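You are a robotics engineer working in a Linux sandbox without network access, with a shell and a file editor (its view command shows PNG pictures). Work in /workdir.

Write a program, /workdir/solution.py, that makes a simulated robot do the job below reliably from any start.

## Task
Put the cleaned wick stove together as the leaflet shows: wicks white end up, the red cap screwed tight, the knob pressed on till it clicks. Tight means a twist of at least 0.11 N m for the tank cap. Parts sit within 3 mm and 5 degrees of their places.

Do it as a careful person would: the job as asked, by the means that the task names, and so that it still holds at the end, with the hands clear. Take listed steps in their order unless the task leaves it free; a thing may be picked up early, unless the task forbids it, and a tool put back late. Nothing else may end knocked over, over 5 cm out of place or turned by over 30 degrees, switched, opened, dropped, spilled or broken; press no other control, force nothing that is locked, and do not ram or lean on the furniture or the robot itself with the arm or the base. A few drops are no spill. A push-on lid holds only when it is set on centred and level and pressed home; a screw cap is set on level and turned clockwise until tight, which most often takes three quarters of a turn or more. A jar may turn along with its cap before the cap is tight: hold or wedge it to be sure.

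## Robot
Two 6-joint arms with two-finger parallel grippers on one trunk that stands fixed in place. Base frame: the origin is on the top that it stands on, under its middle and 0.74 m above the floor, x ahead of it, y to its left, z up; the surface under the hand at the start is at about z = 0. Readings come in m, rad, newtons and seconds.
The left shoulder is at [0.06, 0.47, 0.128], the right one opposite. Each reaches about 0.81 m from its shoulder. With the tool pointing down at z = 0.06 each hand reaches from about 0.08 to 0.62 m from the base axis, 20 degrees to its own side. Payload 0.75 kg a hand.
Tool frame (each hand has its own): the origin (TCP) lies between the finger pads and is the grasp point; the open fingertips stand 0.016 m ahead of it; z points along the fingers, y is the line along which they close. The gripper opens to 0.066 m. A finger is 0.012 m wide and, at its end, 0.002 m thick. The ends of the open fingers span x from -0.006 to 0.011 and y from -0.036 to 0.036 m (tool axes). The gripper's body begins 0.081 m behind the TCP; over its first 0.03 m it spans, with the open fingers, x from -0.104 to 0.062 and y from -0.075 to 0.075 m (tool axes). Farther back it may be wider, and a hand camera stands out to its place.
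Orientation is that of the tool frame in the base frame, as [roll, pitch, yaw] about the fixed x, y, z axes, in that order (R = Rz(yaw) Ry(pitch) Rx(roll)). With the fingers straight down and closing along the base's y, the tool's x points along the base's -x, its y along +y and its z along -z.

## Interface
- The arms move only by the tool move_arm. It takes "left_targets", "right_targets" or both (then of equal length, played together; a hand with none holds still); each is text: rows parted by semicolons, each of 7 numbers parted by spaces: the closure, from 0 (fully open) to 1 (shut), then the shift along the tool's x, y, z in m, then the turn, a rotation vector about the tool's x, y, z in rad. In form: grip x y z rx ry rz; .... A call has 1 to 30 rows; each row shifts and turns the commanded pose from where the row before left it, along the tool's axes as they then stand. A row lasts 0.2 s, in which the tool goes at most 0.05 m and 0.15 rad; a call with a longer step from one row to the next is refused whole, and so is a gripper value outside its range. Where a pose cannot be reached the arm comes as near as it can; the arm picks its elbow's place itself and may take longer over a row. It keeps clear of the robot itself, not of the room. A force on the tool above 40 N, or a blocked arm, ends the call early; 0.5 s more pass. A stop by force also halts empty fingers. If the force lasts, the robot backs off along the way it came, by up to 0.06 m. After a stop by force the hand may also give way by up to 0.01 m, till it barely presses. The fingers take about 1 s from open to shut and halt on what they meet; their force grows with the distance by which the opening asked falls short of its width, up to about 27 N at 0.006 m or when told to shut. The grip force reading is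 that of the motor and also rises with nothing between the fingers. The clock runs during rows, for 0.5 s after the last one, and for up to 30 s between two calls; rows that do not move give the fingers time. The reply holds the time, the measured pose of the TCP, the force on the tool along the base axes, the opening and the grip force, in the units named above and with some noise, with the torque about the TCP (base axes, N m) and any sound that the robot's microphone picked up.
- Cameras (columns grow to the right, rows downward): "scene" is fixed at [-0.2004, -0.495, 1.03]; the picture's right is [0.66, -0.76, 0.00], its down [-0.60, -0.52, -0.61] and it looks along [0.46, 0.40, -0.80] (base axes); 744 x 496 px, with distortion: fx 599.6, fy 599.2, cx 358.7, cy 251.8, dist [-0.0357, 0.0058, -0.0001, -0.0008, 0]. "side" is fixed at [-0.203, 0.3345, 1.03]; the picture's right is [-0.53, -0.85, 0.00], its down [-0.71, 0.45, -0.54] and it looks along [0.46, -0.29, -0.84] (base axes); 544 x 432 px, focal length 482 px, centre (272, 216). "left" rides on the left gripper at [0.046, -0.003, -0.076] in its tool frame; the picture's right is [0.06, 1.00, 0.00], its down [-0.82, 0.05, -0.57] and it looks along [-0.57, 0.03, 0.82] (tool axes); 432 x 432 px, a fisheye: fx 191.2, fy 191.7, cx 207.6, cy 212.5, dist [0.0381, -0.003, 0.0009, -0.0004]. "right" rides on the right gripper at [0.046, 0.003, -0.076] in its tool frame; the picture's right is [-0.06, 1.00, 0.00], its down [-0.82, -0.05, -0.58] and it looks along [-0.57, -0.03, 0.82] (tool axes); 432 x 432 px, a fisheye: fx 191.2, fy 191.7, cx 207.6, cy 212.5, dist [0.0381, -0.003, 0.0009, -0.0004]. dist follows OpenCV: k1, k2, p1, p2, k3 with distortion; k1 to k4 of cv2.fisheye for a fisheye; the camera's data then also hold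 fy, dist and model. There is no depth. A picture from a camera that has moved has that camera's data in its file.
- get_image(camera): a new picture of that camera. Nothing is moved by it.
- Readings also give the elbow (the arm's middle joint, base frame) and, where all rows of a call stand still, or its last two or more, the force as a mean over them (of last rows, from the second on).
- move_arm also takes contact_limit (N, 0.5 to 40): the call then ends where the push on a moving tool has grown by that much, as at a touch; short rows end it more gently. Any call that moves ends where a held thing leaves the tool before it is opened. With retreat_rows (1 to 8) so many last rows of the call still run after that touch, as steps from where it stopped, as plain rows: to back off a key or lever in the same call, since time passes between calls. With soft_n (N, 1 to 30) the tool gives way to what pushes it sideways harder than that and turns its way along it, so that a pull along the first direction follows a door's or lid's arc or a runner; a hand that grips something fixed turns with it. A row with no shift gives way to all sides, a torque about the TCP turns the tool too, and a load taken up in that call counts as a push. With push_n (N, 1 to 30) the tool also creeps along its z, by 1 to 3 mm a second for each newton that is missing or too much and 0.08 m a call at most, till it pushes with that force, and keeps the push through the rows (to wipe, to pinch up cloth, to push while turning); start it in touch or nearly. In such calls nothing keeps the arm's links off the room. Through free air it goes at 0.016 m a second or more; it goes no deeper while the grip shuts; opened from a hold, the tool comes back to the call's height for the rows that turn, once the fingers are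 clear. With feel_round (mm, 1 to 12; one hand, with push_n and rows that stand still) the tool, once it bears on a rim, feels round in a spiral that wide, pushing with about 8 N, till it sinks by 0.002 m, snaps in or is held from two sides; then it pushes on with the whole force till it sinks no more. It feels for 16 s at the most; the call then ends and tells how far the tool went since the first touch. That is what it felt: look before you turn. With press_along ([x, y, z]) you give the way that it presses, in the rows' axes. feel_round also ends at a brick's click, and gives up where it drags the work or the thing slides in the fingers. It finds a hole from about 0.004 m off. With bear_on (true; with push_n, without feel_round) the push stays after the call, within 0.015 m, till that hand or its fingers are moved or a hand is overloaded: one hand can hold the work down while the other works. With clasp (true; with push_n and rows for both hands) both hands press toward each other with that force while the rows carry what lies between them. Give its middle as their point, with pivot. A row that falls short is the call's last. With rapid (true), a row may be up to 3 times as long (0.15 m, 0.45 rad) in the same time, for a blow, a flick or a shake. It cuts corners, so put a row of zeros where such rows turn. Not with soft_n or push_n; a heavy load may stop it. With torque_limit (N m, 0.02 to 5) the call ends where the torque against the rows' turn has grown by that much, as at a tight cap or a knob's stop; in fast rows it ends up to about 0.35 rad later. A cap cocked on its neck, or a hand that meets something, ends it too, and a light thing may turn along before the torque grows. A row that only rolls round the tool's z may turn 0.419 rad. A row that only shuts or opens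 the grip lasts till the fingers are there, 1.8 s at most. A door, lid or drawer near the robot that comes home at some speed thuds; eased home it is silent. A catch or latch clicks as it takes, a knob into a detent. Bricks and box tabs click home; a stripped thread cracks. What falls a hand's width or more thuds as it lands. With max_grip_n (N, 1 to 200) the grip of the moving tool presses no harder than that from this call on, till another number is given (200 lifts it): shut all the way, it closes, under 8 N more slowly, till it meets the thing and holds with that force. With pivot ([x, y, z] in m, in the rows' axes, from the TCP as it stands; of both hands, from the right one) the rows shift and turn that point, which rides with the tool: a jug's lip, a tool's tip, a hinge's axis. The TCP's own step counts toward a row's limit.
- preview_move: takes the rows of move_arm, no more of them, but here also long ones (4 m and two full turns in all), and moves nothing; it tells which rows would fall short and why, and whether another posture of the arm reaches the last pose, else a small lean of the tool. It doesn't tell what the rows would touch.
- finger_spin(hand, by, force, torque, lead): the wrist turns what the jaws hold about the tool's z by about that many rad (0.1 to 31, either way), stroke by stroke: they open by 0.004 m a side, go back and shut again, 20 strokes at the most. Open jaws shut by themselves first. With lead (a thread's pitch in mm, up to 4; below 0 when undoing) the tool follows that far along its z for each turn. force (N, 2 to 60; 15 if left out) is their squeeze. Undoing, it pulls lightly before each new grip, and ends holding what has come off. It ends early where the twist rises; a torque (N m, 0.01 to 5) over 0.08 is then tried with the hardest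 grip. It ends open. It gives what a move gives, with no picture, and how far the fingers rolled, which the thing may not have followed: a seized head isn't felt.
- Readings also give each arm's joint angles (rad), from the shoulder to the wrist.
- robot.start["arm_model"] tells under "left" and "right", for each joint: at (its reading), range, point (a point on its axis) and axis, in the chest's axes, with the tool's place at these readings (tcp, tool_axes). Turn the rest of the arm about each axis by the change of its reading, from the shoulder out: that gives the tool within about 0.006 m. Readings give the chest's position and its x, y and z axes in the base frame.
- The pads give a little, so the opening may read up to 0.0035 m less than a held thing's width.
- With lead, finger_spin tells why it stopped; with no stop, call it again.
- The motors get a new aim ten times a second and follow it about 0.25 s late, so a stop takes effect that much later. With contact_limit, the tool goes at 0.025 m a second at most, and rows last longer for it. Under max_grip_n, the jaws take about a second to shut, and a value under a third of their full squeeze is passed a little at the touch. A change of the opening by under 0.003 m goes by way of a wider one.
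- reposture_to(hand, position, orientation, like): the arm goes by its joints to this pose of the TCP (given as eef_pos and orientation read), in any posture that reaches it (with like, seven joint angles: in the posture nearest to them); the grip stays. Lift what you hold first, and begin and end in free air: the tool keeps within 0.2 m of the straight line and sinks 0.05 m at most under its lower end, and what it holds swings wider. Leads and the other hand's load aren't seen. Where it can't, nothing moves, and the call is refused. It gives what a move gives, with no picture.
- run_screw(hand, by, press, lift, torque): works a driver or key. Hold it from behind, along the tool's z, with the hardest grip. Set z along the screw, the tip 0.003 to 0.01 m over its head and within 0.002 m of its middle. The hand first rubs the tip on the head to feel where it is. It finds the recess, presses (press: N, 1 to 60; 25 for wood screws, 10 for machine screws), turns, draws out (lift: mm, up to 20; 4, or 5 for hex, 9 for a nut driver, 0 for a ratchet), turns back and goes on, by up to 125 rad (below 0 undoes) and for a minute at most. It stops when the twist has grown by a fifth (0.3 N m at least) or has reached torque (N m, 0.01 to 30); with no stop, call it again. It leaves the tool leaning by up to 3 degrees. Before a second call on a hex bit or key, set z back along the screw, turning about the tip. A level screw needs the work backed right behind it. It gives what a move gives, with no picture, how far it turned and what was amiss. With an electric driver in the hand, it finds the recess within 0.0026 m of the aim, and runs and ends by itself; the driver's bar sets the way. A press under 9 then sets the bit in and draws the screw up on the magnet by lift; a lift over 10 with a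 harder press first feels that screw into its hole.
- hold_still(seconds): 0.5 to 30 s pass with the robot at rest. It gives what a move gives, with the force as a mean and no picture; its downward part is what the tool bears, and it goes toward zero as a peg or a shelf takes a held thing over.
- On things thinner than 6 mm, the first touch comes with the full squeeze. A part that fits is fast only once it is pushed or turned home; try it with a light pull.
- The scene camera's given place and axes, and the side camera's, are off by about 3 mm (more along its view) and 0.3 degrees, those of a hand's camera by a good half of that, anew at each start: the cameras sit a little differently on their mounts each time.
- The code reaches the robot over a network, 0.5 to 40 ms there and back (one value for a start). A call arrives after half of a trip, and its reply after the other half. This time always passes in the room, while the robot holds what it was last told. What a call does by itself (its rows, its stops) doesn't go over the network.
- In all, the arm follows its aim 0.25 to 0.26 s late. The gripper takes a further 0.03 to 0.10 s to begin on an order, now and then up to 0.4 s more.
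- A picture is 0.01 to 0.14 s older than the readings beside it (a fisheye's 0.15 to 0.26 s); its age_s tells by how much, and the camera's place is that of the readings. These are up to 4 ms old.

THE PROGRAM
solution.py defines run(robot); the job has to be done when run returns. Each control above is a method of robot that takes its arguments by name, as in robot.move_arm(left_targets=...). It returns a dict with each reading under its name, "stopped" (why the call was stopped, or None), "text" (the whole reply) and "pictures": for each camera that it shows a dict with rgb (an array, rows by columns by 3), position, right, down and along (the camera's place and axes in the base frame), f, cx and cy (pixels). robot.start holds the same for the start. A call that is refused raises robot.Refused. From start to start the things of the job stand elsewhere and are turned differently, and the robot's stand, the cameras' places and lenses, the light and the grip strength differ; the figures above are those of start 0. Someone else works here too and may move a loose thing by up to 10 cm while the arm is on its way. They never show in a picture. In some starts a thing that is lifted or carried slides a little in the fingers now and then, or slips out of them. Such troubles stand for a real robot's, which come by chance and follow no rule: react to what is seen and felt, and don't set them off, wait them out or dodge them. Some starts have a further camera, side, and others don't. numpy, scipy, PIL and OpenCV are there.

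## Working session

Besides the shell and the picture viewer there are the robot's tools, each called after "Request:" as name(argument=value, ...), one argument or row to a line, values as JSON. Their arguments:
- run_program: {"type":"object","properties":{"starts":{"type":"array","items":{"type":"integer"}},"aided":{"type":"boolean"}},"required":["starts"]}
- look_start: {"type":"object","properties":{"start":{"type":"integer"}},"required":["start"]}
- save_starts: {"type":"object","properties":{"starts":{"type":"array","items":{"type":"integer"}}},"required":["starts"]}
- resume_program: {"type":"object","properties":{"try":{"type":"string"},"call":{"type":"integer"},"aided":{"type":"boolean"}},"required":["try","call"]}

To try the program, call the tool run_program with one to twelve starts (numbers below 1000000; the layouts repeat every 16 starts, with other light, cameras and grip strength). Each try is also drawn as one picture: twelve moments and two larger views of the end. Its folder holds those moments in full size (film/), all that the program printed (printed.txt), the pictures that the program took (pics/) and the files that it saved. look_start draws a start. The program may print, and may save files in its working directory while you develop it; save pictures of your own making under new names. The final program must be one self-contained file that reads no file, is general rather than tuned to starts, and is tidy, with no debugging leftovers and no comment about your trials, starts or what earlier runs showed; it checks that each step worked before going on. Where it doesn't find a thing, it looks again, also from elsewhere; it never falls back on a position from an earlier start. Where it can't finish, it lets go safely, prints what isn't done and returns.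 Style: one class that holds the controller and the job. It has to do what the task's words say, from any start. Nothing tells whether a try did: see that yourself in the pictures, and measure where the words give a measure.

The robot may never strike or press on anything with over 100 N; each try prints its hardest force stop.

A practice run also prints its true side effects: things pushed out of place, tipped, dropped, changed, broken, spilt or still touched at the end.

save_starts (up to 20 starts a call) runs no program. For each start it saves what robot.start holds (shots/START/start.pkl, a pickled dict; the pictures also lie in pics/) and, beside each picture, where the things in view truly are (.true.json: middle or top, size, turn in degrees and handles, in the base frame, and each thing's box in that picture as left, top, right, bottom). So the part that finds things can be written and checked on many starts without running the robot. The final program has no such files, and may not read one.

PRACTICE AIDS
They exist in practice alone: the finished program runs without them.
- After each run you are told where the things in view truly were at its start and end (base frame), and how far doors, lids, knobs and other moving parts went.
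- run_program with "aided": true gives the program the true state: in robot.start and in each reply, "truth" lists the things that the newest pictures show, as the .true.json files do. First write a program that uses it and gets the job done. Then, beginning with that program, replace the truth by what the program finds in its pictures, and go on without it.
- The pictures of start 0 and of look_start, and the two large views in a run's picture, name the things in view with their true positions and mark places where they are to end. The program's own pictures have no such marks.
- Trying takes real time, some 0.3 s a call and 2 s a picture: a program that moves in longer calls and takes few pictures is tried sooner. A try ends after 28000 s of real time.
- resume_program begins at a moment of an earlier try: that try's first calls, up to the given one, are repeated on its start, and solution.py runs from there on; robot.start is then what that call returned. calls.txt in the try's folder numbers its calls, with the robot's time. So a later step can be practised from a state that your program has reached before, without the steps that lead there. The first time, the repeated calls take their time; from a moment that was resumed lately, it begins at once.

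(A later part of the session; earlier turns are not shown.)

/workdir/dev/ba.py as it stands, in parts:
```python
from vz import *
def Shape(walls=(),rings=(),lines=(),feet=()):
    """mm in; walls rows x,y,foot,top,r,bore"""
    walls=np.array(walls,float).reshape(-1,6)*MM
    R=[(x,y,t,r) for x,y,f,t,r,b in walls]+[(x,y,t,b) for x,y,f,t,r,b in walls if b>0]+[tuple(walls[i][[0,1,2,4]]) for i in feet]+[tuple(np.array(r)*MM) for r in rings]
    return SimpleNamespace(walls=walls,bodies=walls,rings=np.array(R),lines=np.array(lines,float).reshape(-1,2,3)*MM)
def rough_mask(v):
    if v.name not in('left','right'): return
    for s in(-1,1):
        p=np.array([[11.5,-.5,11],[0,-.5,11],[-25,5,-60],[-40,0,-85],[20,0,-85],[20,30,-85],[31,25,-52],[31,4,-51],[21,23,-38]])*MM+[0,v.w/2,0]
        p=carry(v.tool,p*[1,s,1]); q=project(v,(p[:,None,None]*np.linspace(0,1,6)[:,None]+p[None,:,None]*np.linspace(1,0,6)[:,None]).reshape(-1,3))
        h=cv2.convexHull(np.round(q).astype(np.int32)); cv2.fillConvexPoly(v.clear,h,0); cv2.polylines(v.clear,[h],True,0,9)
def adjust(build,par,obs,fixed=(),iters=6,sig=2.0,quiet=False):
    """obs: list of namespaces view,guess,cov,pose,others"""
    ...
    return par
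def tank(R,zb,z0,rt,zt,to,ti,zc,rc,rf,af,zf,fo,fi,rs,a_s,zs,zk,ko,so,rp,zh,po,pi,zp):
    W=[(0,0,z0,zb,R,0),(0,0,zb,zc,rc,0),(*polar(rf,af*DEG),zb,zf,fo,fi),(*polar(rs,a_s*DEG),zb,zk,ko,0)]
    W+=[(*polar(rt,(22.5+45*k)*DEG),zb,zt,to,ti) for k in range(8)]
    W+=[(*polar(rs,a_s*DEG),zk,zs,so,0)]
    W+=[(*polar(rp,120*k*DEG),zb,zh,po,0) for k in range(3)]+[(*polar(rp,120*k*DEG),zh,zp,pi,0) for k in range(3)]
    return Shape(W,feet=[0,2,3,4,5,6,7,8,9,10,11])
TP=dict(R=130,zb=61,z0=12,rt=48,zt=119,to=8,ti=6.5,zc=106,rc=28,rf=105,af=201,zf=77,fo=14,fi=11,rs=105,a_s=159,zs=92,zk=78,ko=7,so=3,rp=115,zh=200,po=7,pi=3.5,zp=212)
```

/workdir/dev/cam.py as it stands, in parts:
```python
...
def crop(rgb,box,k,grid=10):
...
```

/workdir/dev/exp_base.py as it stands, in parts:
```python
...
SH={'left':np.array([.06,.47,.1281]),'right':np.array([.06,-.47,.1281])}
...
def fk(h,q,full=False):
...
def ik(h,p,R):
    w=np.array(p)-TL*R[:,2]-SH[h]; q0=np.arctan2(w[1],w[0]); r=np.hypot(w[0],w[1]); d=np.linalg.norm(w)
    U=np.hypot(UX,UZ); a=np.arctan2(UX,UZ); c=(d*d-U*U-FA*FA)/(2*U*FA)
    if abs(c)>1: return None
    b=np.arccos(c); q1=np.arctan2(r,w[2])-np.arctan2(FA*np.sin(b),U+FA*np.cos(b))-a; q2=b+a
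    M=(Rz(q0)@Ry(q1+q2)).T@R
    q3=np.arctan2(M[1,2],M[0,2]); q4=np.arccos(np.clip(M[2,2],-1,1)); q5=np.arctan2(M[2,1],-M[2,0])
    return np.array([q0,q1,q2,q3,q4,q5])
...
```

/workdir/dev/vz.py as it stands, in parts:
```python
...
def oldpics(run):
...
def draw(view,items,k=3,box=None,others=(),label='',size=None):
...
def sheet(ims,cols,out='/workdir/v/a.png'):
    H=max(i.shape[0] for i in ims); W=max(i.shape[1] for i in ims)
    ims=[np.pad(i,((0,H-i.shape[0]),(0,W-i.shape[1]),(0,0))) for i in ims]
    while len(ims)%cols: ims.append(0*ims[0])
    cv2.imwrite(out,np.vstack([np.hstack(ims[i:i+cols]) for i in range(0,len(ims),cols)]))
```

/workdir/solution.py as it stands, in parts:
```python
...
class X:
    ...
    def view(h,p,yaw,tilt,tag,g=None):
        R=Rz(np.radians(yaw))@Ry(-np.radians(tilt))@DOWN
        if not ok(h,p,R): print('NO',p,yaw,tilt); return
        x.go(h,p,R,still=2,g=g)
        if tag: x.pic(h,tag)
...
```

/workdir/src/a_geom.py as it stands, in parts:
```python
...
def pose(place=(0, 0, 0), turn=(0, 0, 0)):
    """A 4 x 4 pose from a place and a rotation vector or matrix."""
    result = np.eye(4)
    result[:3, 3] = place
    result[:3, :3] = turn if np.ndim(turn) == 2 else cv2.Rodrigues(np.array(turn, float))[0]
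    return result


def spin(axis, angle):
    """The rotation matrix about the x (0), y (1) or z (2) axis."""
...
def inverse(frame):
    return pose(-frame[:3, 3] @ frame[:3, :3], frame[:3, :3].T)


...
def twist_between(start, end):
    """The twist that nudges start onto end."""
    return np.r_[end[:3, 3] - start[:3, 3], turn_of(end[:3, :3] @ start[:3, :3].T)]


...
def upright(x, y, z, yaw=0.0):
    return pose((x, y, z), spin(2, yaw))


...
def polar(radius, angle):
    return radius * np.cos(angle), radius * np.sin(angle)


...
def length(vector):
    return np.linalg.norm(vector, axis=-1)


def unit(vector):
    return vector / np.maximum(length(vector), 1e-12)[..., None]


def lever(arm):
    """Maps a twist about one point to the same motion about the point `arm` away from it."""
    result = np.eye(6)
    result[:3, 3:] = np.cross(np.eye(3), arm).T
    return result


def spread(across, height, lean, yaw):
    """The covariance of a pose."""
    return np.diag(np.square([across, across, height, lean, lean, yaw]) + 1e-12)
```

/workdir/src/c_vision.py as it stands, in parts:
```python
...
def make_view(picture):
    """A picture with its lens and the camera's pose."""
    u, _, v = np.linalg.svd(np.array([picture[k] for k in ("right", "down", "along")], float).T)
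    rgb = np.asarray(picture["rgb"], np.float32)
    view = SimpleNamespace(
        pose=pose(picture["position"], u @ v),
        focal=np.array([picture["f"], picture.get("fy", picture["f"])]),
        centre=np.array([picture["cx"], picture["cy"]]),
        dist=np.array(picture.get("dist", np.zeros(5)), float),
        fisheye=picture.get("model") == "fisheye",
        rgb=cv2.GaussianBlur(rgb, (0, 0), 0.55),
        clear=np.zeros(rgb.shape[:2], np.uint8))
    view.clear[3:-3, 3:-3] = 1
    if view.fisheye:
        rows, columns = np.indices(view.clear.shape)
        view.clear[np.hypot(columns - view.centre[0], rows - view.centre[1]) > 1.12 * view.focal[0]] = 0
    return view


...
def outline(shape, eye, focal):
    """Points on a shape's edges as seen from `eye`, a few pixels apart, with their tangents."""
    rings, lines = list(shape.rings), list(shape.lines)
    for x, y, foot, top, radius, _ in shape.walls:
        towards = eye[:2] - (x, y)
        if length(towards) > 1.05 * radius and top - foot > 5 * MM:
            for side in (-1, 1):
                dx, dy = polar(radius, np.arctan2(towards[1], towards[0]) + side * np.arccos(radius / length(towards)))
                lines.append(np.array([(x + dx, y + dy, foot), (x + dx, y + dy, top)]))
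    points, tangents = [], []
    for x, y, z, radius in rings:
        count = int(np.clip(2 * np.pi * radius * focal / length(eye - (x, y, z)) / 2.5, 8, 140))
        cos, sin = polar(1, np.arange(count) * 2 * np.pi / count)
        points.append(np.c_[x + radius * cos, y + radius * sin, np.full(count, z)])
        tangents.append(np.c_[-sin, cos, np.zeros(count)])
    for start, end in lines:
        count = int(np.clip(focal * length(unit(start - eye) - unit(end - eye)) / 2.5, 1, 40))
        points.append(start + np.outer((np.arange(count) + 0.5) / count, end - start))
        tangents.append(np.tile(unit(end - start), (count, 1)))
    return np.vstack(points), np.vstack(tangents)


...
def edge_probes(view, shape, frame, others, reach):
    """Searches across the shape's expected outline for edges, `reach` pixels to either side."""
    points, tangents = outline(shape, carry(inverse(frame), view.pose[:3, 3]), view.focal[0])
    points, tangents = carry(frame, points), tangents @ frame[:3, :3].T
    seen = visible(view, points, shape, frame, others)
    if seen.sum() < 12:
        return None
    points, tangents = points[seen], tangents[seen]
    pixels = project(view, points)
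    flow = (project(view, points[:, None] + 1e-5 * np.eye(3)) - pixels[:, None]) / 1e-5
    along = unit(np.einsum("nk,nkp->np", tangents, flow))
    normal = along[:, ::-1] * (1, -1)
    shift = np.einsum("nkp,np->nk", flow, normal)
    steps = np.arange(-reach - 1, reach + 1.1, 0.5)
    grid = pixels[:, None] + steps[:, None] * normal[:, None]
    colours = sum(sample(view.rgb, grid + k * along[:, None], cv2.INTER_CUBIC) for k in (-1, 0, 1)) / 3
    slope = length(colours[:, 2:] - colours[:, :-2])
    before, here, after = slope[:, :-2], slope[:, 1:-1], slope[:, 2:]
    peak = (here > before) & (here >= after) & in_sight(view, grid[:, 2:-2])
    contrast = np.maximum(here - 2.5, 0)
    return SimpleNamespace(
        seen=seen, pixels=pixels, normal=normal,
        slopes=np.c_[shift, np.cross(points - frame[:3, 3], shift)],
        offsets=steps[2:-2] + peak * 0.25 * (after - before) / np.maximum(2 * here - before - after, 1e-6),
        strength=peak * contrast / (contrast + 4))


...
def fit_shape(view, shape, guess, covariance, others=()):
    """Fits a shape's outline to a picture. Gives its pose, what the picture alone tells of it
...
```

View /workdir/v/a.png

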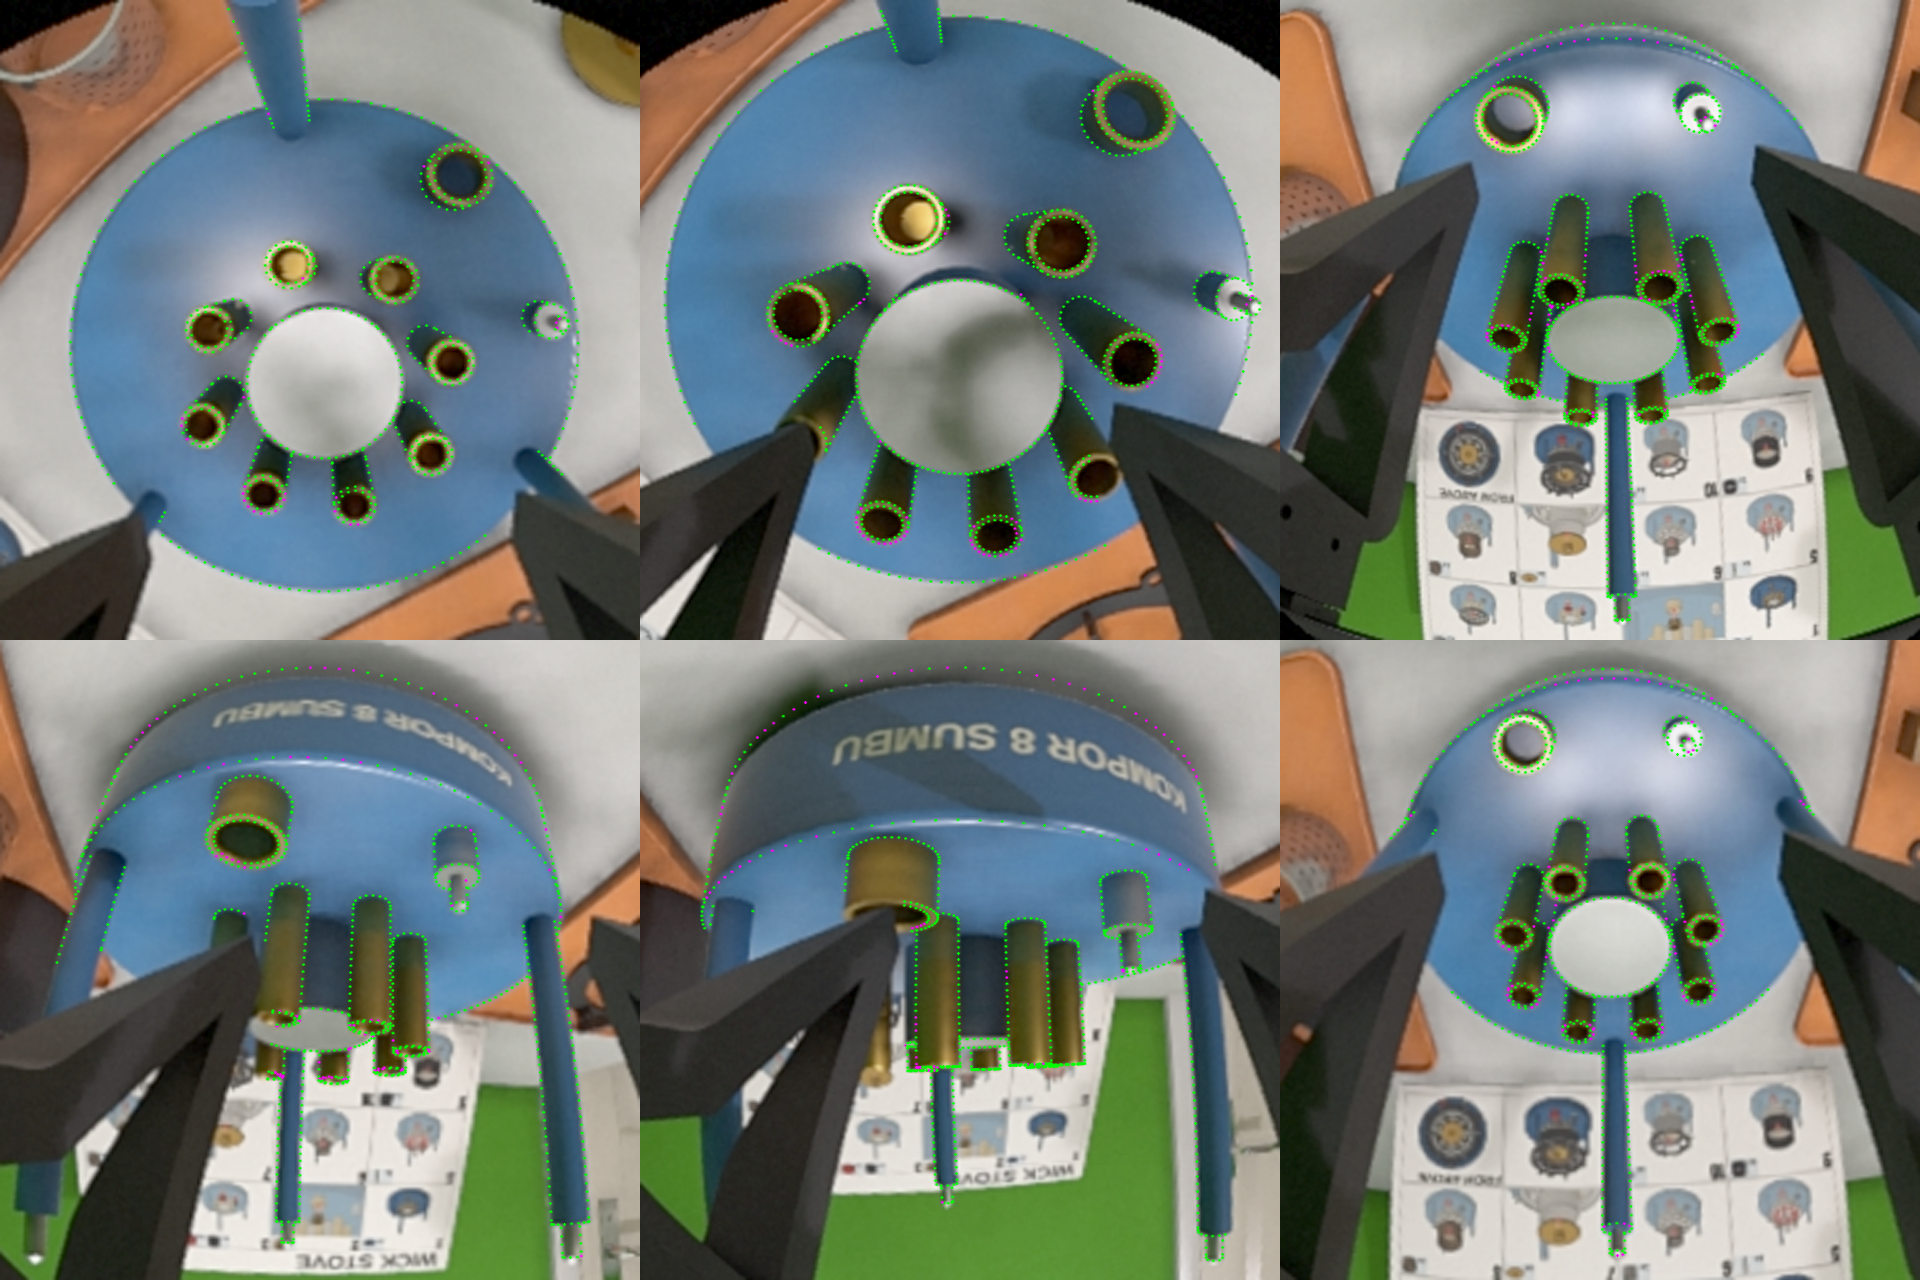

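```bash
cd /workdir; python3 - <<'E'
s=open('src/c_vision.py').read()
s=s.replace('''    for x, y, z, radius in rings:
        count = int(np.clip(2 * np.pi * radius * focal / length(eye - (x, y, z)) / 2.5, 8, 140))
        cos, sin = polar(1, np.arange(count) * 2 * np.pi / count)
        points.append(np.c_[x + radius * cos, y + radius * sin, np.full(count, z)])
        tangents.append(np.c_[-sin, cos, np.zeros(count)])
''','''    for x, y, z, radius, fillet in shape.rings:
        count = int(np.clip(2 * np.pi * radius * focal / length(eye - (x, y, z)) / 2.5, 8, 140))
        outward = np.c_[(*polar(1, np.arange(count) * 2 * np.pi / count), np.zeros(count))]
        ring, tangent = (x, y, z) + radius * outward, outward[:, [1, 0, 2]] * (-1, 1, 1)
        if fillet:
            # A rounded rim shows only where the line of sight grazes it.
            normal = unit(np.cross(tangent, ring - eye))
            normal *= np.sign(normal[:, 2:] * fillet)
            grazed = (normal * outward).sum(1) > 0
            ring, tangent = (ring + abs(fillet) * (normal - outward) - fillet * UP)[grazed], tangent[grazed]
        points.append(ring)
        tangents.append(tangent)
''').replace("rings, lines = list(shape.rings), list(shape.lines)","lines = list(shape.lines)")
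s=s.replace("    view.clear[3:-3, 3:-3] = 1\n","    view.clear[3:-3, 3:-3] = 1\n    middle = view.rgb[40:200, 80:-80]\n    view.grain = np.percentile(length(middle[:, 1:] - middle[:, :-1]), 35)\n")
s=s.replace("contrast = np.maximum(here - 2.5, 0)","contrast = np.maximum(here - 1.5 - 1.5 * view.grain, 0)")
open('src/c_vision.py','w').write(s)
s=open('dev/ba.py').read()
s=s.replace("def Shape(walls=(),rings=(),lines=(),feet=()):","def Shape(walls=(),rings=(),lines=(),feet=(),notop=()):")
s=s.replace("R=[(x,y,t,r) for x,y,f,t,r,b in walls]","R=[(x,y,t,r) for i,(x,y,f,t,r,b) in enumerate(walls) if i not in notop]").replace("rings=np.array(R)","rings=np.array([(*r,0)[:5] for r in R])")
s=s.replace("po,pi,zp):","po,pi,zp,ro):").replace("feet=[0,2,3,4,5,6,7,8,9,10,11])","feet=[2,3,4,5,6,7,8,9,10,11],notop=[0,12,16,17,18],rings=[(0,0,zb,R,ro),(0,0,z0,R,-ro)])")
import re
s=re.sub(r"TP=dict\(.*","TP=dict(R=125,zb=61.3,z0=12,rt=48,zt=119.5,to=8.4,ti=6.6,zc=107.7,rc=30.1,rf=103.8,af=201,zf=79.4,fo=13.4,fi=10.9,rs=103.8,a_s=159,zs=92,zk=79.4,ko=7.9,so=3,rp=113,zh=200,po=7.6,pi=3.8,zp=213,ro=4)",s)
open('dev/ba.py','w').write(s)
E
cd dev; cat > ba2.py <<'E'
from ba import *
import time
S=tank(**TP); obs=[]; T=upright(.335,-.075,0); t0=time.time()
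for i in range(8):
    P=oldpics(f'005_start{i}'); corr={}; line=''
    for k,v in P.items():
        if v.tag!='tank': continue
        rough_mask(v); v.read=v.pose.copy(); h=v.name
        first=h not in corr
        v.pose=v.read@corr.get(h,np.eye(4))
        Lv=lever(T[:3,3]-v.tool[:3,3]); f=None; G=T
        for a in ([.04,.02,.01] if first else [.015,.006]):
            C=Lv@spread(.004,.004,a,a)@Lv.T
            f=fit_shape(v,S,G,C)
            if f is None: break
            G=f.pose
        if f is None: line+=' -'; continue
        line+=f' {h[0]}{f.support:.2f}'
        if f.support>.45:
            v.pose=T@inverse(f.pose)@v.pose
            if f.count>400: corr[h]=inverse(v.read)@v.pose
            obs.append(SimpleNamespace(view=v,guess=T,pose=T,cov=C,start=i,key=k,count=f.count))
    print(i,line,f'grain {v.grain:.1f}',time.time()-t0)
par=adjust(tank,dict(TP),[o for o in obs if o.count>400][::2],fixed=['rp','zh','zp','zs'],iters=6)
S=tank(**par); out=[]
for o in obs:
    v=o.view; f=fit_shape(v,S,o.pose,spread(.001,.001,.01,.01))
    out.append(dict(start=o.start,key=o.key,hand=v.name,read=v.read,tool=v.tool,q=v.q,rel=inverse(v.pose)@f.pose,info=f.information,support=f.support,count=f.count,last=v.last))
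pickle.dump(out,open('tankobs.pkl','wb'))
E
python3 ba2.py
```

```text
0  r0.80 r0.78 r0.77 r0.75 r0.73 r0.73 r0.75 r0.71 r0.62 r0.66 r0.67 r0.66 l0.63 l0.63 l0.65 l0.75 l0.69 l0.69 l0.64 l0.61 grain 1.4 3.4491097927093506
1  r0.76 r0.72 r0.25 r0.75 r0.69 r0.66 r0.69 r0.67 r0.59 r0.65 r0.61 r0.64 l0.65 l0.59 l0.63 l0.71 l0.65 l0.65 l0.60 l0.59 grain 1.0 6.518800258636475
2  r0.65 r0.63 r0.69 r0.68 r0.60 r0.63 r0.61 r0.61 r0.53 r0.56 r0.52 r0.55 l0.65 l0.62 l0.63 l0.72 l0.67 l0.67 l0.64 l0.60 grain 1.7 9.689866304397583
3  r0.70 r0.71 r0.71 r0.74 r0.63 r0.66 r0.66 r0.67 r0.58 r0.63 r0.60 r0.60 l0.70 l0.68 l0.71 l0.79 l0.72 l0.74 l0.71 l0.69 grain 2.0 12.867460012435913
4  r0.79 r0.72 r0.51 r0.72 r0.70 r0.67 r0.71 r0.67 r0.59 r0.64 r0.63 r0.64 l0.67 l0.59 l0.63 l0.74 l0.66 l0.70 l0.64 l0.62 grain 0.8 15.46036148071289
5  r0.74 r0.73 r0.60 r0.76 r0.67 r0.67 r0.69 r0.67 r0.56 r0.65 r0.61 r0.63 l0.59 l0.56 l0.58 l0.68 l0.59 l0.62 l0.59 l0.57 grain 2.3 18.673550844192505
6  r0.79 r0.77 r0.78 r0.76 r0.74 r0.71 r0.72 r0.71 r0.63 r0.70 r0.66 r0.68 l0.61 l0.57 l0.59 l0.69 l0.60 l0.65 l0.60 l0.57 grain 2.1 21.919355869293213
7  r0.80 r0.78 r0.62 r0.73 r0.72 r0.72 r0.76 r0.73 r0.62 r0.67 r0.66 r0.65 l0.72 l0.72 l0.75 l0.82 l0.75 l0.77 l0.72 l0.73 grain 1.3 24.960810661315918
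support,rms [0.68 0.39]
R=124.35(0.08) zb=62.26(0.11) z0=11.40(1.00) rt=47.98(0.02) zt=119.66(0.07) to=8.32(0.01) ti=6.43(0.02) zc=108.02(0.09) rc=30.14(0.02) rf=103.88(0.06) af=200.97(0.02) zf=79.40(0.11) fo=13.52(0.03) fi=10.54(0.04) rs=103.97(0.06) a_s=159.01(0.03) zk=79.80(0.15) ko=7.96(0.04) so=2.90(0.09) po=7.59(0.02) pi=3.82(0.04) ro=1.74(1.25)
```

```bash
cd /workdir/dev; cat > arm1.py <<'E'
from vz import *
import exp_base as E
O=pickle.load(open('tankobs.pkl','rb')); T=upright(.335,-.075,0)
np.set_printoptions(precision=1,floatmode='fixed',formatter={'float':lambda v:f'{v:6.1f}'})
for s in (1,4):
  for o in O:
    if o['start']!=s or o['count']<300: continue
    cam=T@inverse(o['rel']); tool=cam@inverse(o['read'])@o['tool']; d=twist_between(o['tool'],tool); h=o['hand']
    q=E.ik(h,tool[:3,3],tool[:3,:3]); q0=E.ik(h,o['tool'][:3,3],o['tool'][:3,:3])
    A=spin(2,q0[0])
    print(s,h[0],f"{o['support']:.2f}",d[:3]@A/MM,d[3:]@A/DEG,(q-q0)/DEG if q is not None else None,np.round(q0/DEG).astype(int))
E
python3 arm1.py
```

```text
1 r 0.77 [  -0.1    6.2   -0.4] [   1.0   -2.5   -2.4] [   0.3   -3.0    5.2    1.1   -4.6    3.1] [ 55  30  40  -1 110   0]
1 r 0.73 [   0.5    7.1   -0.5] [   0.8   -2.1   -2.5] [   0.5   -2.2    3.7    0.9   -3.7    3.3] [ 55  30  44  -1 107  55]
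1 r 0.71 [   2.2    6.3   -0.6] [   1.1   -2.3   -2.8] [   0.3   -1.3    2.2    1.1   -3.2    3.0] [55 27 65 -1 90  0]
1 r 0.71 [   2.7    9.1   -0.1] [   0.7   -2.0   -2.7] [   0.9   -1.0    1.4    0.8   -2.5    3.7] [67 16 66 -1 99 67]
1 r 0.66 [   3.0    8.7   -0.4] [   0.9   -2.2   -2.9] [   0.7   -0.9    1.3    1.0   -2.6    3.5] [68 15 85 -1 82 68]
1 r 0.69 [   4.1    9.8   -0.6] [   1.5   -3.0   -2.1] [   1.0   -0.4    0.7    0.6   -1.9    4.0] [ 84   6 101 -25  65  73]
1 r 0.68 [   3.0    8.7    0.3] [   1.0   -2.2   -2.8] [   1.0   -0.8    0.8    1.0   -2.1    3.7] [ 66 -11 108  -1  83  27]
1 r 0.59 [   1.3    3.5    4.2] [   2.0   -1.6   -2.7] [  -0.0   -1.1    0.6    1.3   -1.5    2.5] [ 42 -22 120   9  65 -31]
1 r 0.65 [   1.9    4.3    0.7] [   1.1   -1.9   -2.8] [   0.1   -0.9    0.8    1.1   -1.8    2.7] [ 32  -7 104   0  83 -58]
1 r 0.62 [   1.3    0.5    2.1] [   1.0   -2.2   -2.7] [  -0.8   -1.3    0.5    1.0   -1.5    1.9] [  3 -28 118   0  90 -67]
1 r 0.66 [   0.4    4.1    1.1] [   0.8   -2.2   -2.8] [   0.2   -1.4    1.6    0.8   -2.4    3.0] [ 18   6  85   0  89 -82]
1 l 0.65 [   0.5   -0.9    1.1] [   1.6   -0.4   -2.4] [  -0.9   -0.2    0.1    1.6   -0.3    1.5] [-34   9  80   0  91  56]
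1 l 0.59 [   2.6   -0.6   -0.2] [   1.6    0.0   -2.6] [  -0.9    0.5   -0.6    1.6    0.1    1.7] [-55   6  85   0  90  19]
1 l 0.64 [   1.2   -0.3   -1.8] [   2.3   -0.5   -2.3] [  -0.6    0.0    0.3    1.5   -0.6    2.1] [-57  16  67  -7  74  18]
1 l 0.71 [   0.8   -2.2   -1.4] [   2.8    0.2   -2.2] [  -0.7   -0.0    0.5    1.7   -0.6    1.9] [-65  22  63  10  62 -17]
1 l 0.66 [   2.5   -1.8   -1.3] [   2.0   -0.2   -3.1] [  -0.9    0.1    0.3    1.6   -0.8    2.4] [-73  20  62   5  90 -27]
1 l 0.66 [   2.3   -1.0   -3.1] [   1.5   -0.4   -2.8] [  -0.7    0.1    0.4    1.5   -1.0    2.2] [-74  32  54   1  94 -54]
1 l 0.61 [   1.5    0.4   -1.6] [   1.3   -0.1   -3.0] [  -0.6    0.2    0.0    1.4   -0.4    2.2] [-70   8  86   0  86 -10]
1 l 0.60 [   2.8   -0.2    0.1] [   1.4    0.0   -2.7] [  -1.1    0.5   -0.5    1.4   -0.0    1.7] [-55 -16 104   0  93   5]
4 r 0.80 [   2.3   -0.7   -2.1] [  -3.7   -0.7   -4.2] [   1.4   -0.1    0.7   -3.9   -1.1    4.4] [ 55  30  42  -1 109   0]
4 r 0.73 [   1.5    1.2   -1.7] [  -3.9   -0.6   -4.0] [   1.7   -0.1    0.6   -3.9   -0.8    4.7] [ 55  30  45  -1 107  55]
4 r 0.53 [   3.2   -9.2   -2.0] [   0.3   -1.7   -4.1] [  -1.2   -1.0    2.0    0.4   -2.7    3.0] [ 55  29  46  -1 106 -85]
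4 r 0.69 [   2.7   -1.6   -1.7] [  -4.1   -0.8   -2.8] [   1.5    0.2    0.2   -4.0   -0.8    4.5] [55 27 65 -1 89  0]
4 r 0.72 [   4.0   -1.7   -1.2] [  -3.5   -0.2   -3.5] [   1.3    0.8   -0.9   -3.4    0.1    4.4] [67 16 66 -1 99 67]
4 r 0.68 [   3.0   -1.0   -1.8] [  -3.9   -0.6   -2.3] [   1.6    0.3   -0.0   -3.8   -0.7    4.6] [68 16 84 -1 82 68]
4 r 0.71 [   6.4    0.4    2.6] [  -2.9   -2.2   -1.2] [   1.5    0.4    0.0   -4.0   -0.7    4.7] [ 84   6 101 -25  66  73]
4 r 0.68 [   3.2   -4.8   -1.0] [  -3.9   -0.7   -2.4] [   1.6    0.3    0.0   -3.9   -0.7    4.6] [ 67 -10 107  -1  83  27]
4 r 0.60 [   1.4   -5.3   -5.2] [  -2.3   -0.8   -2.2] [   1.1   -0.3    1.2   -3.4   -2.2    3.7] [ 42 -22 120   9  65 -30]
4 r 0.68 [   4.2   -5.1   -0.6] [  -3.8   -0.6   -2.4] [   1.5    0.5   -0.3   -3.9   -0.6    4.4] [ 32  -8 104   0  83 -57]
4 r 0.63 [   1.3   -7.8   -1.9] [  -3.8   -1.0   -2.9] [   1.5   -0.4    0.7   -3.9   -1.2    4.6] [  3 -28 118   0  89 -67]
4 r 0.65 [   1.5   -3.9   -4.5] [  -3.3   -1.4   -3.1] [   1.1   -0.6    1.7   -3.3   -2.3    4.3] [ 18   6  85   0  90 -82]
4 l 0.67 [  -3.0   -1.0    2.8] [  -4.3   -1.3    1.1] [   2.0   -1.4    1.5   -4.3   -1.2    1.0] [-33   9  80   0  91  57]
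4 l 0.60 [  -4.5   -4.4    1.3] [  -4.2   -1.7    1.1] [   1.6   -2.0    2.4   -4.3   -2.0    0.5] [-55   6  85   0  90  19]
4 l 0.63 [  -4.4    0.9    5.4] [  -4.2   -1.5    0.4] [   1.8   -2.0    2.7   -4.7   -1.9    1.3] [-57  16  66  -7  75  18]
4 l 0.75 [  -7.3   -0.7    1.7] [  -4.1   -1.3    0.0] [   1.4   -2.5    3.6   -4.6   -2.5    0.8] [-65  22  63  10  62 -17]
4 l 0.67 [  -6.1   -5.4    3.3] [  -3.9   -1.4    0.2] [   1.0   -2.4    3.0   -4.0   -1.9    0.1] [-73  20  62   5  91 -27]
4 l 0.71 [  -4.5   -5.9    3.3] [  -3.9   -1.4    0.7] [   0.9   -2.5    3.7   -3.9   -2.6    0.0] [-74  33  54   1  94 -54]
4 l 0.65 [  -4.7   -5.0    3.4] [  -4.2   -1.4    1.1] [   1.4   -1.9    1.9   -4.3   -1.4    0.7] [-69   8  86   1  87 -10]
4 l 0.62 [  -3.6   -6.7    5.3] [  -4.1   -0.9    0.7] [   1.7   -1.2    0.1   -4.2    0.3    0.7] [-54 -16 103   1  93   6]
```

```bash
cd /workdir/dev; cat > t.py <<'E'
from ba import *
S=tank(**TP); T=upright(.335,-.075,0); O=pickle.load(open('tankobs.pkl','rb')); ims=[]
for i in (4,5,7):
    P=oldpics(f'005_start{i}'); o=[o for o in O if o['start']==i][2]; v=P[o['key']]; rough_mask(v)
    ims.append(draw(v,[(S,v.pose@o['rel'])],size=500))
sheet(ims,3)
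E
python3 t.py
```

```text
(no output)
```

View /workdir/v/a.png

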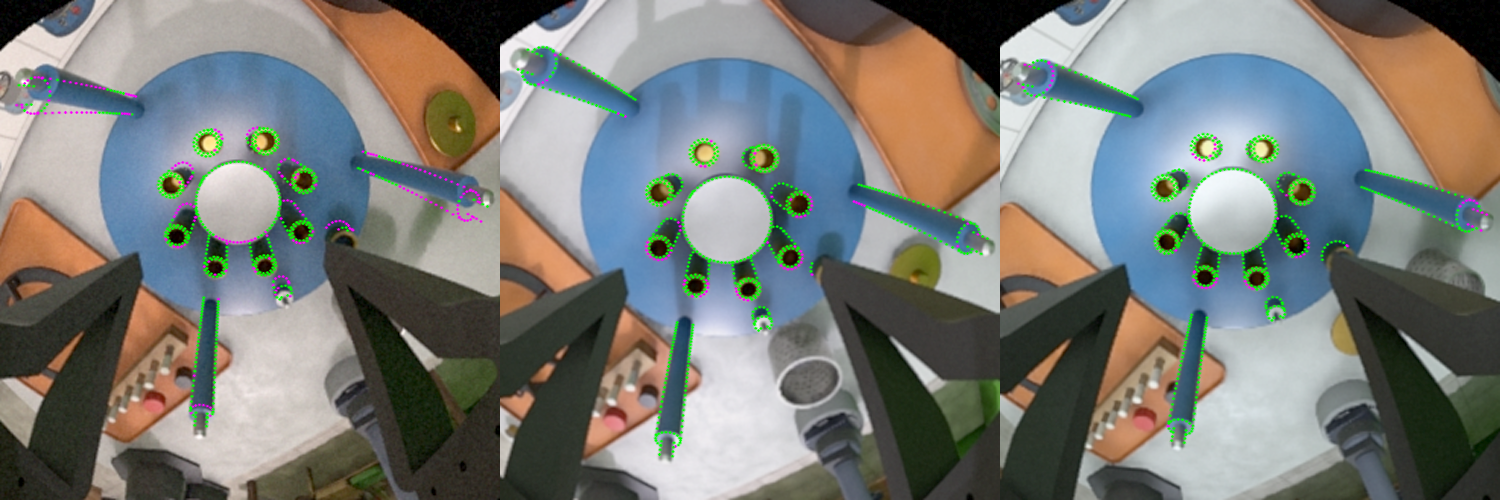

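```bash
cd /workdir/dev; python3 - <<'E'
s=open('ba.py').read()
s=s.replace("    return SimpleNamespace(walls=walls,bodies=walls,","    B=walls.copy()\n    for i in notop:\n        if B[i,4]>.01: B[i,2:5]+=(.0015,-.0015,-.0015)\n    return SimpleNamespace(walls=walls,bodies=B,")
import re
s=re.sub(r"TP=dict\(.*","TP=dict(R=125,zb=62,z0=12,rt=48,zt=120,to=8.3,ti=6.4,zc=108,rc=30,rf=104,af=201,zf=80,fo=13.5,fi=10.5,rs=104,a_s=159,zs=92,zk=80,ko=8,so=3,rp=113,zh=200,po=7.55,pi=3.8,zp=213,ro=4)",s)
open('ba.py','w').write(s)
s=open('ba2.py').read()
s=s.replace("v.pose=v.read@corr.get(h,np.eye(4))","fk=lambda q:pose(*exp_base.fk(h,q)); v.pose=fk(v.q+corr.get(h,0))@inverse(fk(v.q))@v.read")
s=s.replace("corr[h]=inverse(v.read)@v.pose","J=exp_base.fk(h,v.q,True)[2]*np.array([5,5,5,1,1,1])[:,None]; corr[h]=np.linalg.solve(J.T@J+.02*np.eye(6),J.T@(twist_between(v.tool,v.pose@inverse(v.read)@v.tool)*[5,5,5,1,1,1]))")
s=s.replace("fixed=['rp','zh','zp','zs']","fixed=['rp','zc','zp','zs']")
open('ba2.py','w').write(s)
E
python3 ba2.py | tail -5; cat > arm2.py <<'E'
from vz import *
import exp_base as E
O=pickle.load(open('tankobs.pkl','rb')); T=upright(.335,-.075,0)
np.set_printoptions(precision=1,floatmode='fixed',formatter={'float':lambda v:f'{v:5.1f}'})
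def design(o):
    h=o['hand']; p,R,J,P,A=E.fk(h,o['q'],True)
    masses=[(1,.8,(P[1]+P[2])/2),(2,.7,(P[2]+P[3])/2),(5,.8,P[4]+R@[-.012,0,.08])]
    tau=np.array([sum(A[j]@np.cross(c-P[j],[0,0,-9.81*m]) for k,m,c in masses if k>=j) for j in range(6)])
    W=np.r_[o['last'][h+'_wrist_force'],o['last'][h+'_wrist_torque']]
    ext=J.T@W
    cam=np.block([[R,np.zeros((3,3))],[np.zeros((3,3)),R]]); cam=lever(p-o['read'][:3,3])@cam
    return np.c_[J,J*tau,cam,lever(p-E.SH[h]),J*ext]
for name,sg in (('offs+cam',[3*DEG]*6+[1e-9]*6+[.002]*3+[.003]*3+[1e-9]*12),('+sag',[3*DEG]*6+[.01,.01,.01,.05,.05,.05]+[.002]*3+[.003]*3+[1e-9]*12),('+base',[3*DEG]*6+[.01,.01,.01,.05,.05,.05]+[.002]*3+[.003]*3+[.005]*6+[1e-9]*6),('+ext',[3*DEG]*6+[.01,.01,.01,.05,.05,.05]+[.002]*3+[.003]*3+[1e-9]*6+[.01]*6)):
  sg=np.array(sg); allr=[]; chi=[]
  for s in range(8):
    for h in('left','right'):
        H=np.diag(1/sg**2); g=np.zeros(len(sg)); rows=[]
        for o in O:
            if o['start']!=s or o['hand']!=h: continue
            tool=T@inverse(o['rel'])@inverse(o['read'])@o['tool']; d=twist_between(o['tool'],tool)
            L=lever(o['tool'][:3,3]-T[:3,3]); C=L@np.linalg.inv(o['info'])@L.T; W=np.linalg.inv(C+spread(.0003,.0003,.002,.002)); D=design(o)
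            H+=D.T@W@D; g+=D.T@W@d; rows.append((D,d,o,C,W))
        x=np.linalg.solve(H,g)
        for D,d,o,C,W in rows:
            r=d-D@x; chi.append(r@W@r)
            if o['count']>450: allr.append(r); cc=np.sqrt(np.diag(C))
        if name=='+sag': print(s,h[0],x[:6]/DEG,x[7:11]*1e3,x[12:15]/MM,x[15:18]*1e3)
        if name=='+ext' and s<3: print(s,h[0],x[-6:]*1e3)
  print(name,'rms',np.std(allr,0)*1e3,'chi',np.mean(chi),np.max(chi),cc*1e3)
E
python3 arm2.py
```

```text
5  r0.76 r0.74 r0.73 r0.73 r0.72 r0.67 r0.69 r0.68 r0.57 r0.66 r0.61 r0.63 l0.59 l0.58 l0.61 l0.70 l0.61 l0.64 l0.60 l0.59 grain 2.3 17.93181347846985
6  r0.80 r0.78 r0.79 r0.74 r0.76 r0.71 r0.72 r0.72 r0.62 r0.71 r0.66 r0.68 l0.61 l0.60 l0.62 l0.71 l0.62 l0.66 l0.61 l0.59 grain 2.1 20.472956895828247
7  r0.81 r0.80 r0.78 r0.72 r0.77 r0.73 r0.75 r0.74 r0.62 r0.69 r0.67 r0.66 l0.72 l0.73 l0.76 l0.82 l0.76 l0.76 l0.73 l0.74 grain 1.3 23.003117561340332
support,rms [0.69 0.37]
R=124.49(0.07) zb=62.26(0.08) z0=9.97(0.19) rt=47.98(0.02) zt=119.68(0.05) to=8.32(0.01) ti=6.43(0.02) rc=30.15(0.02) rf=103.90(0.05) af=200.98(0.02) zf=79.36(0.09) fo=13.52(0.03) fi=10.53(0.04) rs=103.93(0.06) a_s=159.02(0.03) zk=79.72(0.14) ko=7.97(0.04) so=2.87(0.09) zh=199.93(0.08) po=7.61(0.02) pi=3.83(0.04) ro=4.15(0.20)
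offs+cam rms [  0.8   0.7   0.8   2.5   2.7   2.6] chi 4.095388634653842 31.610584497072615 [  2.1   1.5   2.5   8.0   5.5   6.3]
0 l [ -0.8   0.6  -0.4   2.3   0.1  -0.7] [  0.2   1.5 -12.5  -2.3] [ -2.5   0.1  -1.3] [ -6.2  -3.4  -0.0]
0 r [  0.1  -0.4   0.8  -0.1  -0.5  -1.6] [  0.2  -2.8   7.1   6.1] [ -1.4  -0.7   4.1] [ -3.0   1.5  -0.0]
1 l [ -0.4   0.4   0.8   1.1  -1.1   2.4] [ -0.4  -2.0  -6.4   4.7] [  0.8  -0.7  -2.7] [ -3.3  -0.5   0.2]
1 r [  0.6  -1.1   1.6   0.9  -1.3   3.2] [  1.8  -7.3  22.6   2.8] [  1.6  -0.2   3.3] [ -0.8  -4.3   0.3]
2 l [  0.3  -0.8   0.7  -1.3  -0.7  -5.4] [  0.4  -2.4   4.2   8.1] [ -0.1  -0.4   0.5] [  2.3   1.6  -0.3]
2 r [ -0.1  -0.1  -0.4   0.7  -0.3   1.5] [  0.4   3.3   2.2 -11.3] [ -3.4   1.4   4.5] [  0.9  -2.9  -0.1]
3 l [ -0.1   0.1   0.3   0.2  -0.1  -1.5] [  0.1  -1.0 -10.7   0.7] [ -0.1   0.1   0.1] [ -2.0  -0.9  -0.1]
3 r [  0.8   0.2   0.1  -1.7  -0.2   0.8] [  0.2  -1.3   6.0   7.1] [ -2.5   0.8   2.6] [  2.3  -1.3  -0.0]
4 l [  1.1  -1.8   1.5  -4.1  -1.7   0.2] [  1.4   0.9  15.2   2.9] [  3.2   3.1  -2.4] [  2.0  -1.7  -0.3]
4 r [  1.6   0.3   0.0  -3.8  -0.7   4.4] [ -0.0  -1.8   6.4  11.5] [  0.8  -0.9   1.3] [  1.8   0.2   0.4]
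5 l [ -0.2   0.1   1.3   0.6  -0.7  -0.1] [ -0.2  -5.7  -6.0  -1.6] [ -3.9   1.4   1.2] [ -0.8  -0.5  -0.1]
5 r [  0.9   0.6  -0.8  -2.8  -0.1  -3.4] [ -0.7   2.5  -7.9   7.3] [ -1.4   0.1   0.4] [ -1.2  -0.4  -0.2]
6 l [  1.2   0.5  -1.3  -1.7   2.2  -1.7] [ -0.5   5.5   6.4  -3.5] [ -0.7   4.7  -0.4] [  2.6  -1.1  -0.6]
6 r [ -0.7  -0.2   0.7   1.6   0.3  -2.1] [ -0.0  -3.0   4.7   3.8] [ -0.3  -1.1   0.5] [ -4.9  -2.3  -0.0]
7 l [ -0.6  -1.3   2.2  -0.1  -3.3  -0.9] [  1.3  -5.0  -5.4  10.7] [  1.9  -2.5  -0.8] [ -5.0  -0.8   0.2]
7 r [  1.4   0.1  -1.0  -3.6  -0.2   0.1] [  0.0   2.9   3.0   8.0] [ -3.2   0.9   1.9] [ -0.7  -3.2  -0.1]
+sag rms [  0.7   0.7   0.7   2.6   2.6   2.6] chi 3.4112032945389545 28.81945298510438 [  2.1   1.5   2.5   8.0   5.5   6.3]
+base rms [  0.5   0.4   0.5   1.5   1.7   2.1] chi 1.0708593180760273 24.10539233060431 [  2.1   1.5   2.5   8.0   5.5   6.3]
0 l [  1.7   0.5  -1.0   7.2   0.5   0.2]
0 r [  0.6  -1.0   0.8  -2.6  -0.5   0.8]
1 l [  2.3  -0.5  -1.1   2.9   2.0  -0.7]
1 r [  3.0  -0.6   0.6 -10.1   0.1  -2.3]
2 l [  1.1  -2.4   1.8  -6.8  -1.1  -0.4]
2 r [ -0.9   1.0  -0.6   0.8   1.0   2.1]
+ext rms [  0.7   0.7   0.7   2.5   2.5   2.4] chi 2.865824762197965 31.589362004025542 [  2.1   1.5   2.5   8.0   5.5   6.3]
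```

```bash
cd /workdir/dev
cat > t.py <<'E'
from ba import *
from cam import crop
g=lambda v:(255*(v.raw/255.)**.7).astype(np.uint8)
ims=[]
for i in (3,7):
    v=[v for v in oldpics(f'005_start{i}').values() if v.tag=='ring'][0]; ims.append(crop(g(v),(90,20,330,260),3,20))
P=oldpics('004_start0')
ims.append(crop(g(P['058']),(120,40,300,190),4,20)); ims.append(crop(g(P['066']),(70,20,310,220),3,20))
sheet(ims,2)
E
python3 t.py
```

```text
(no output)
```

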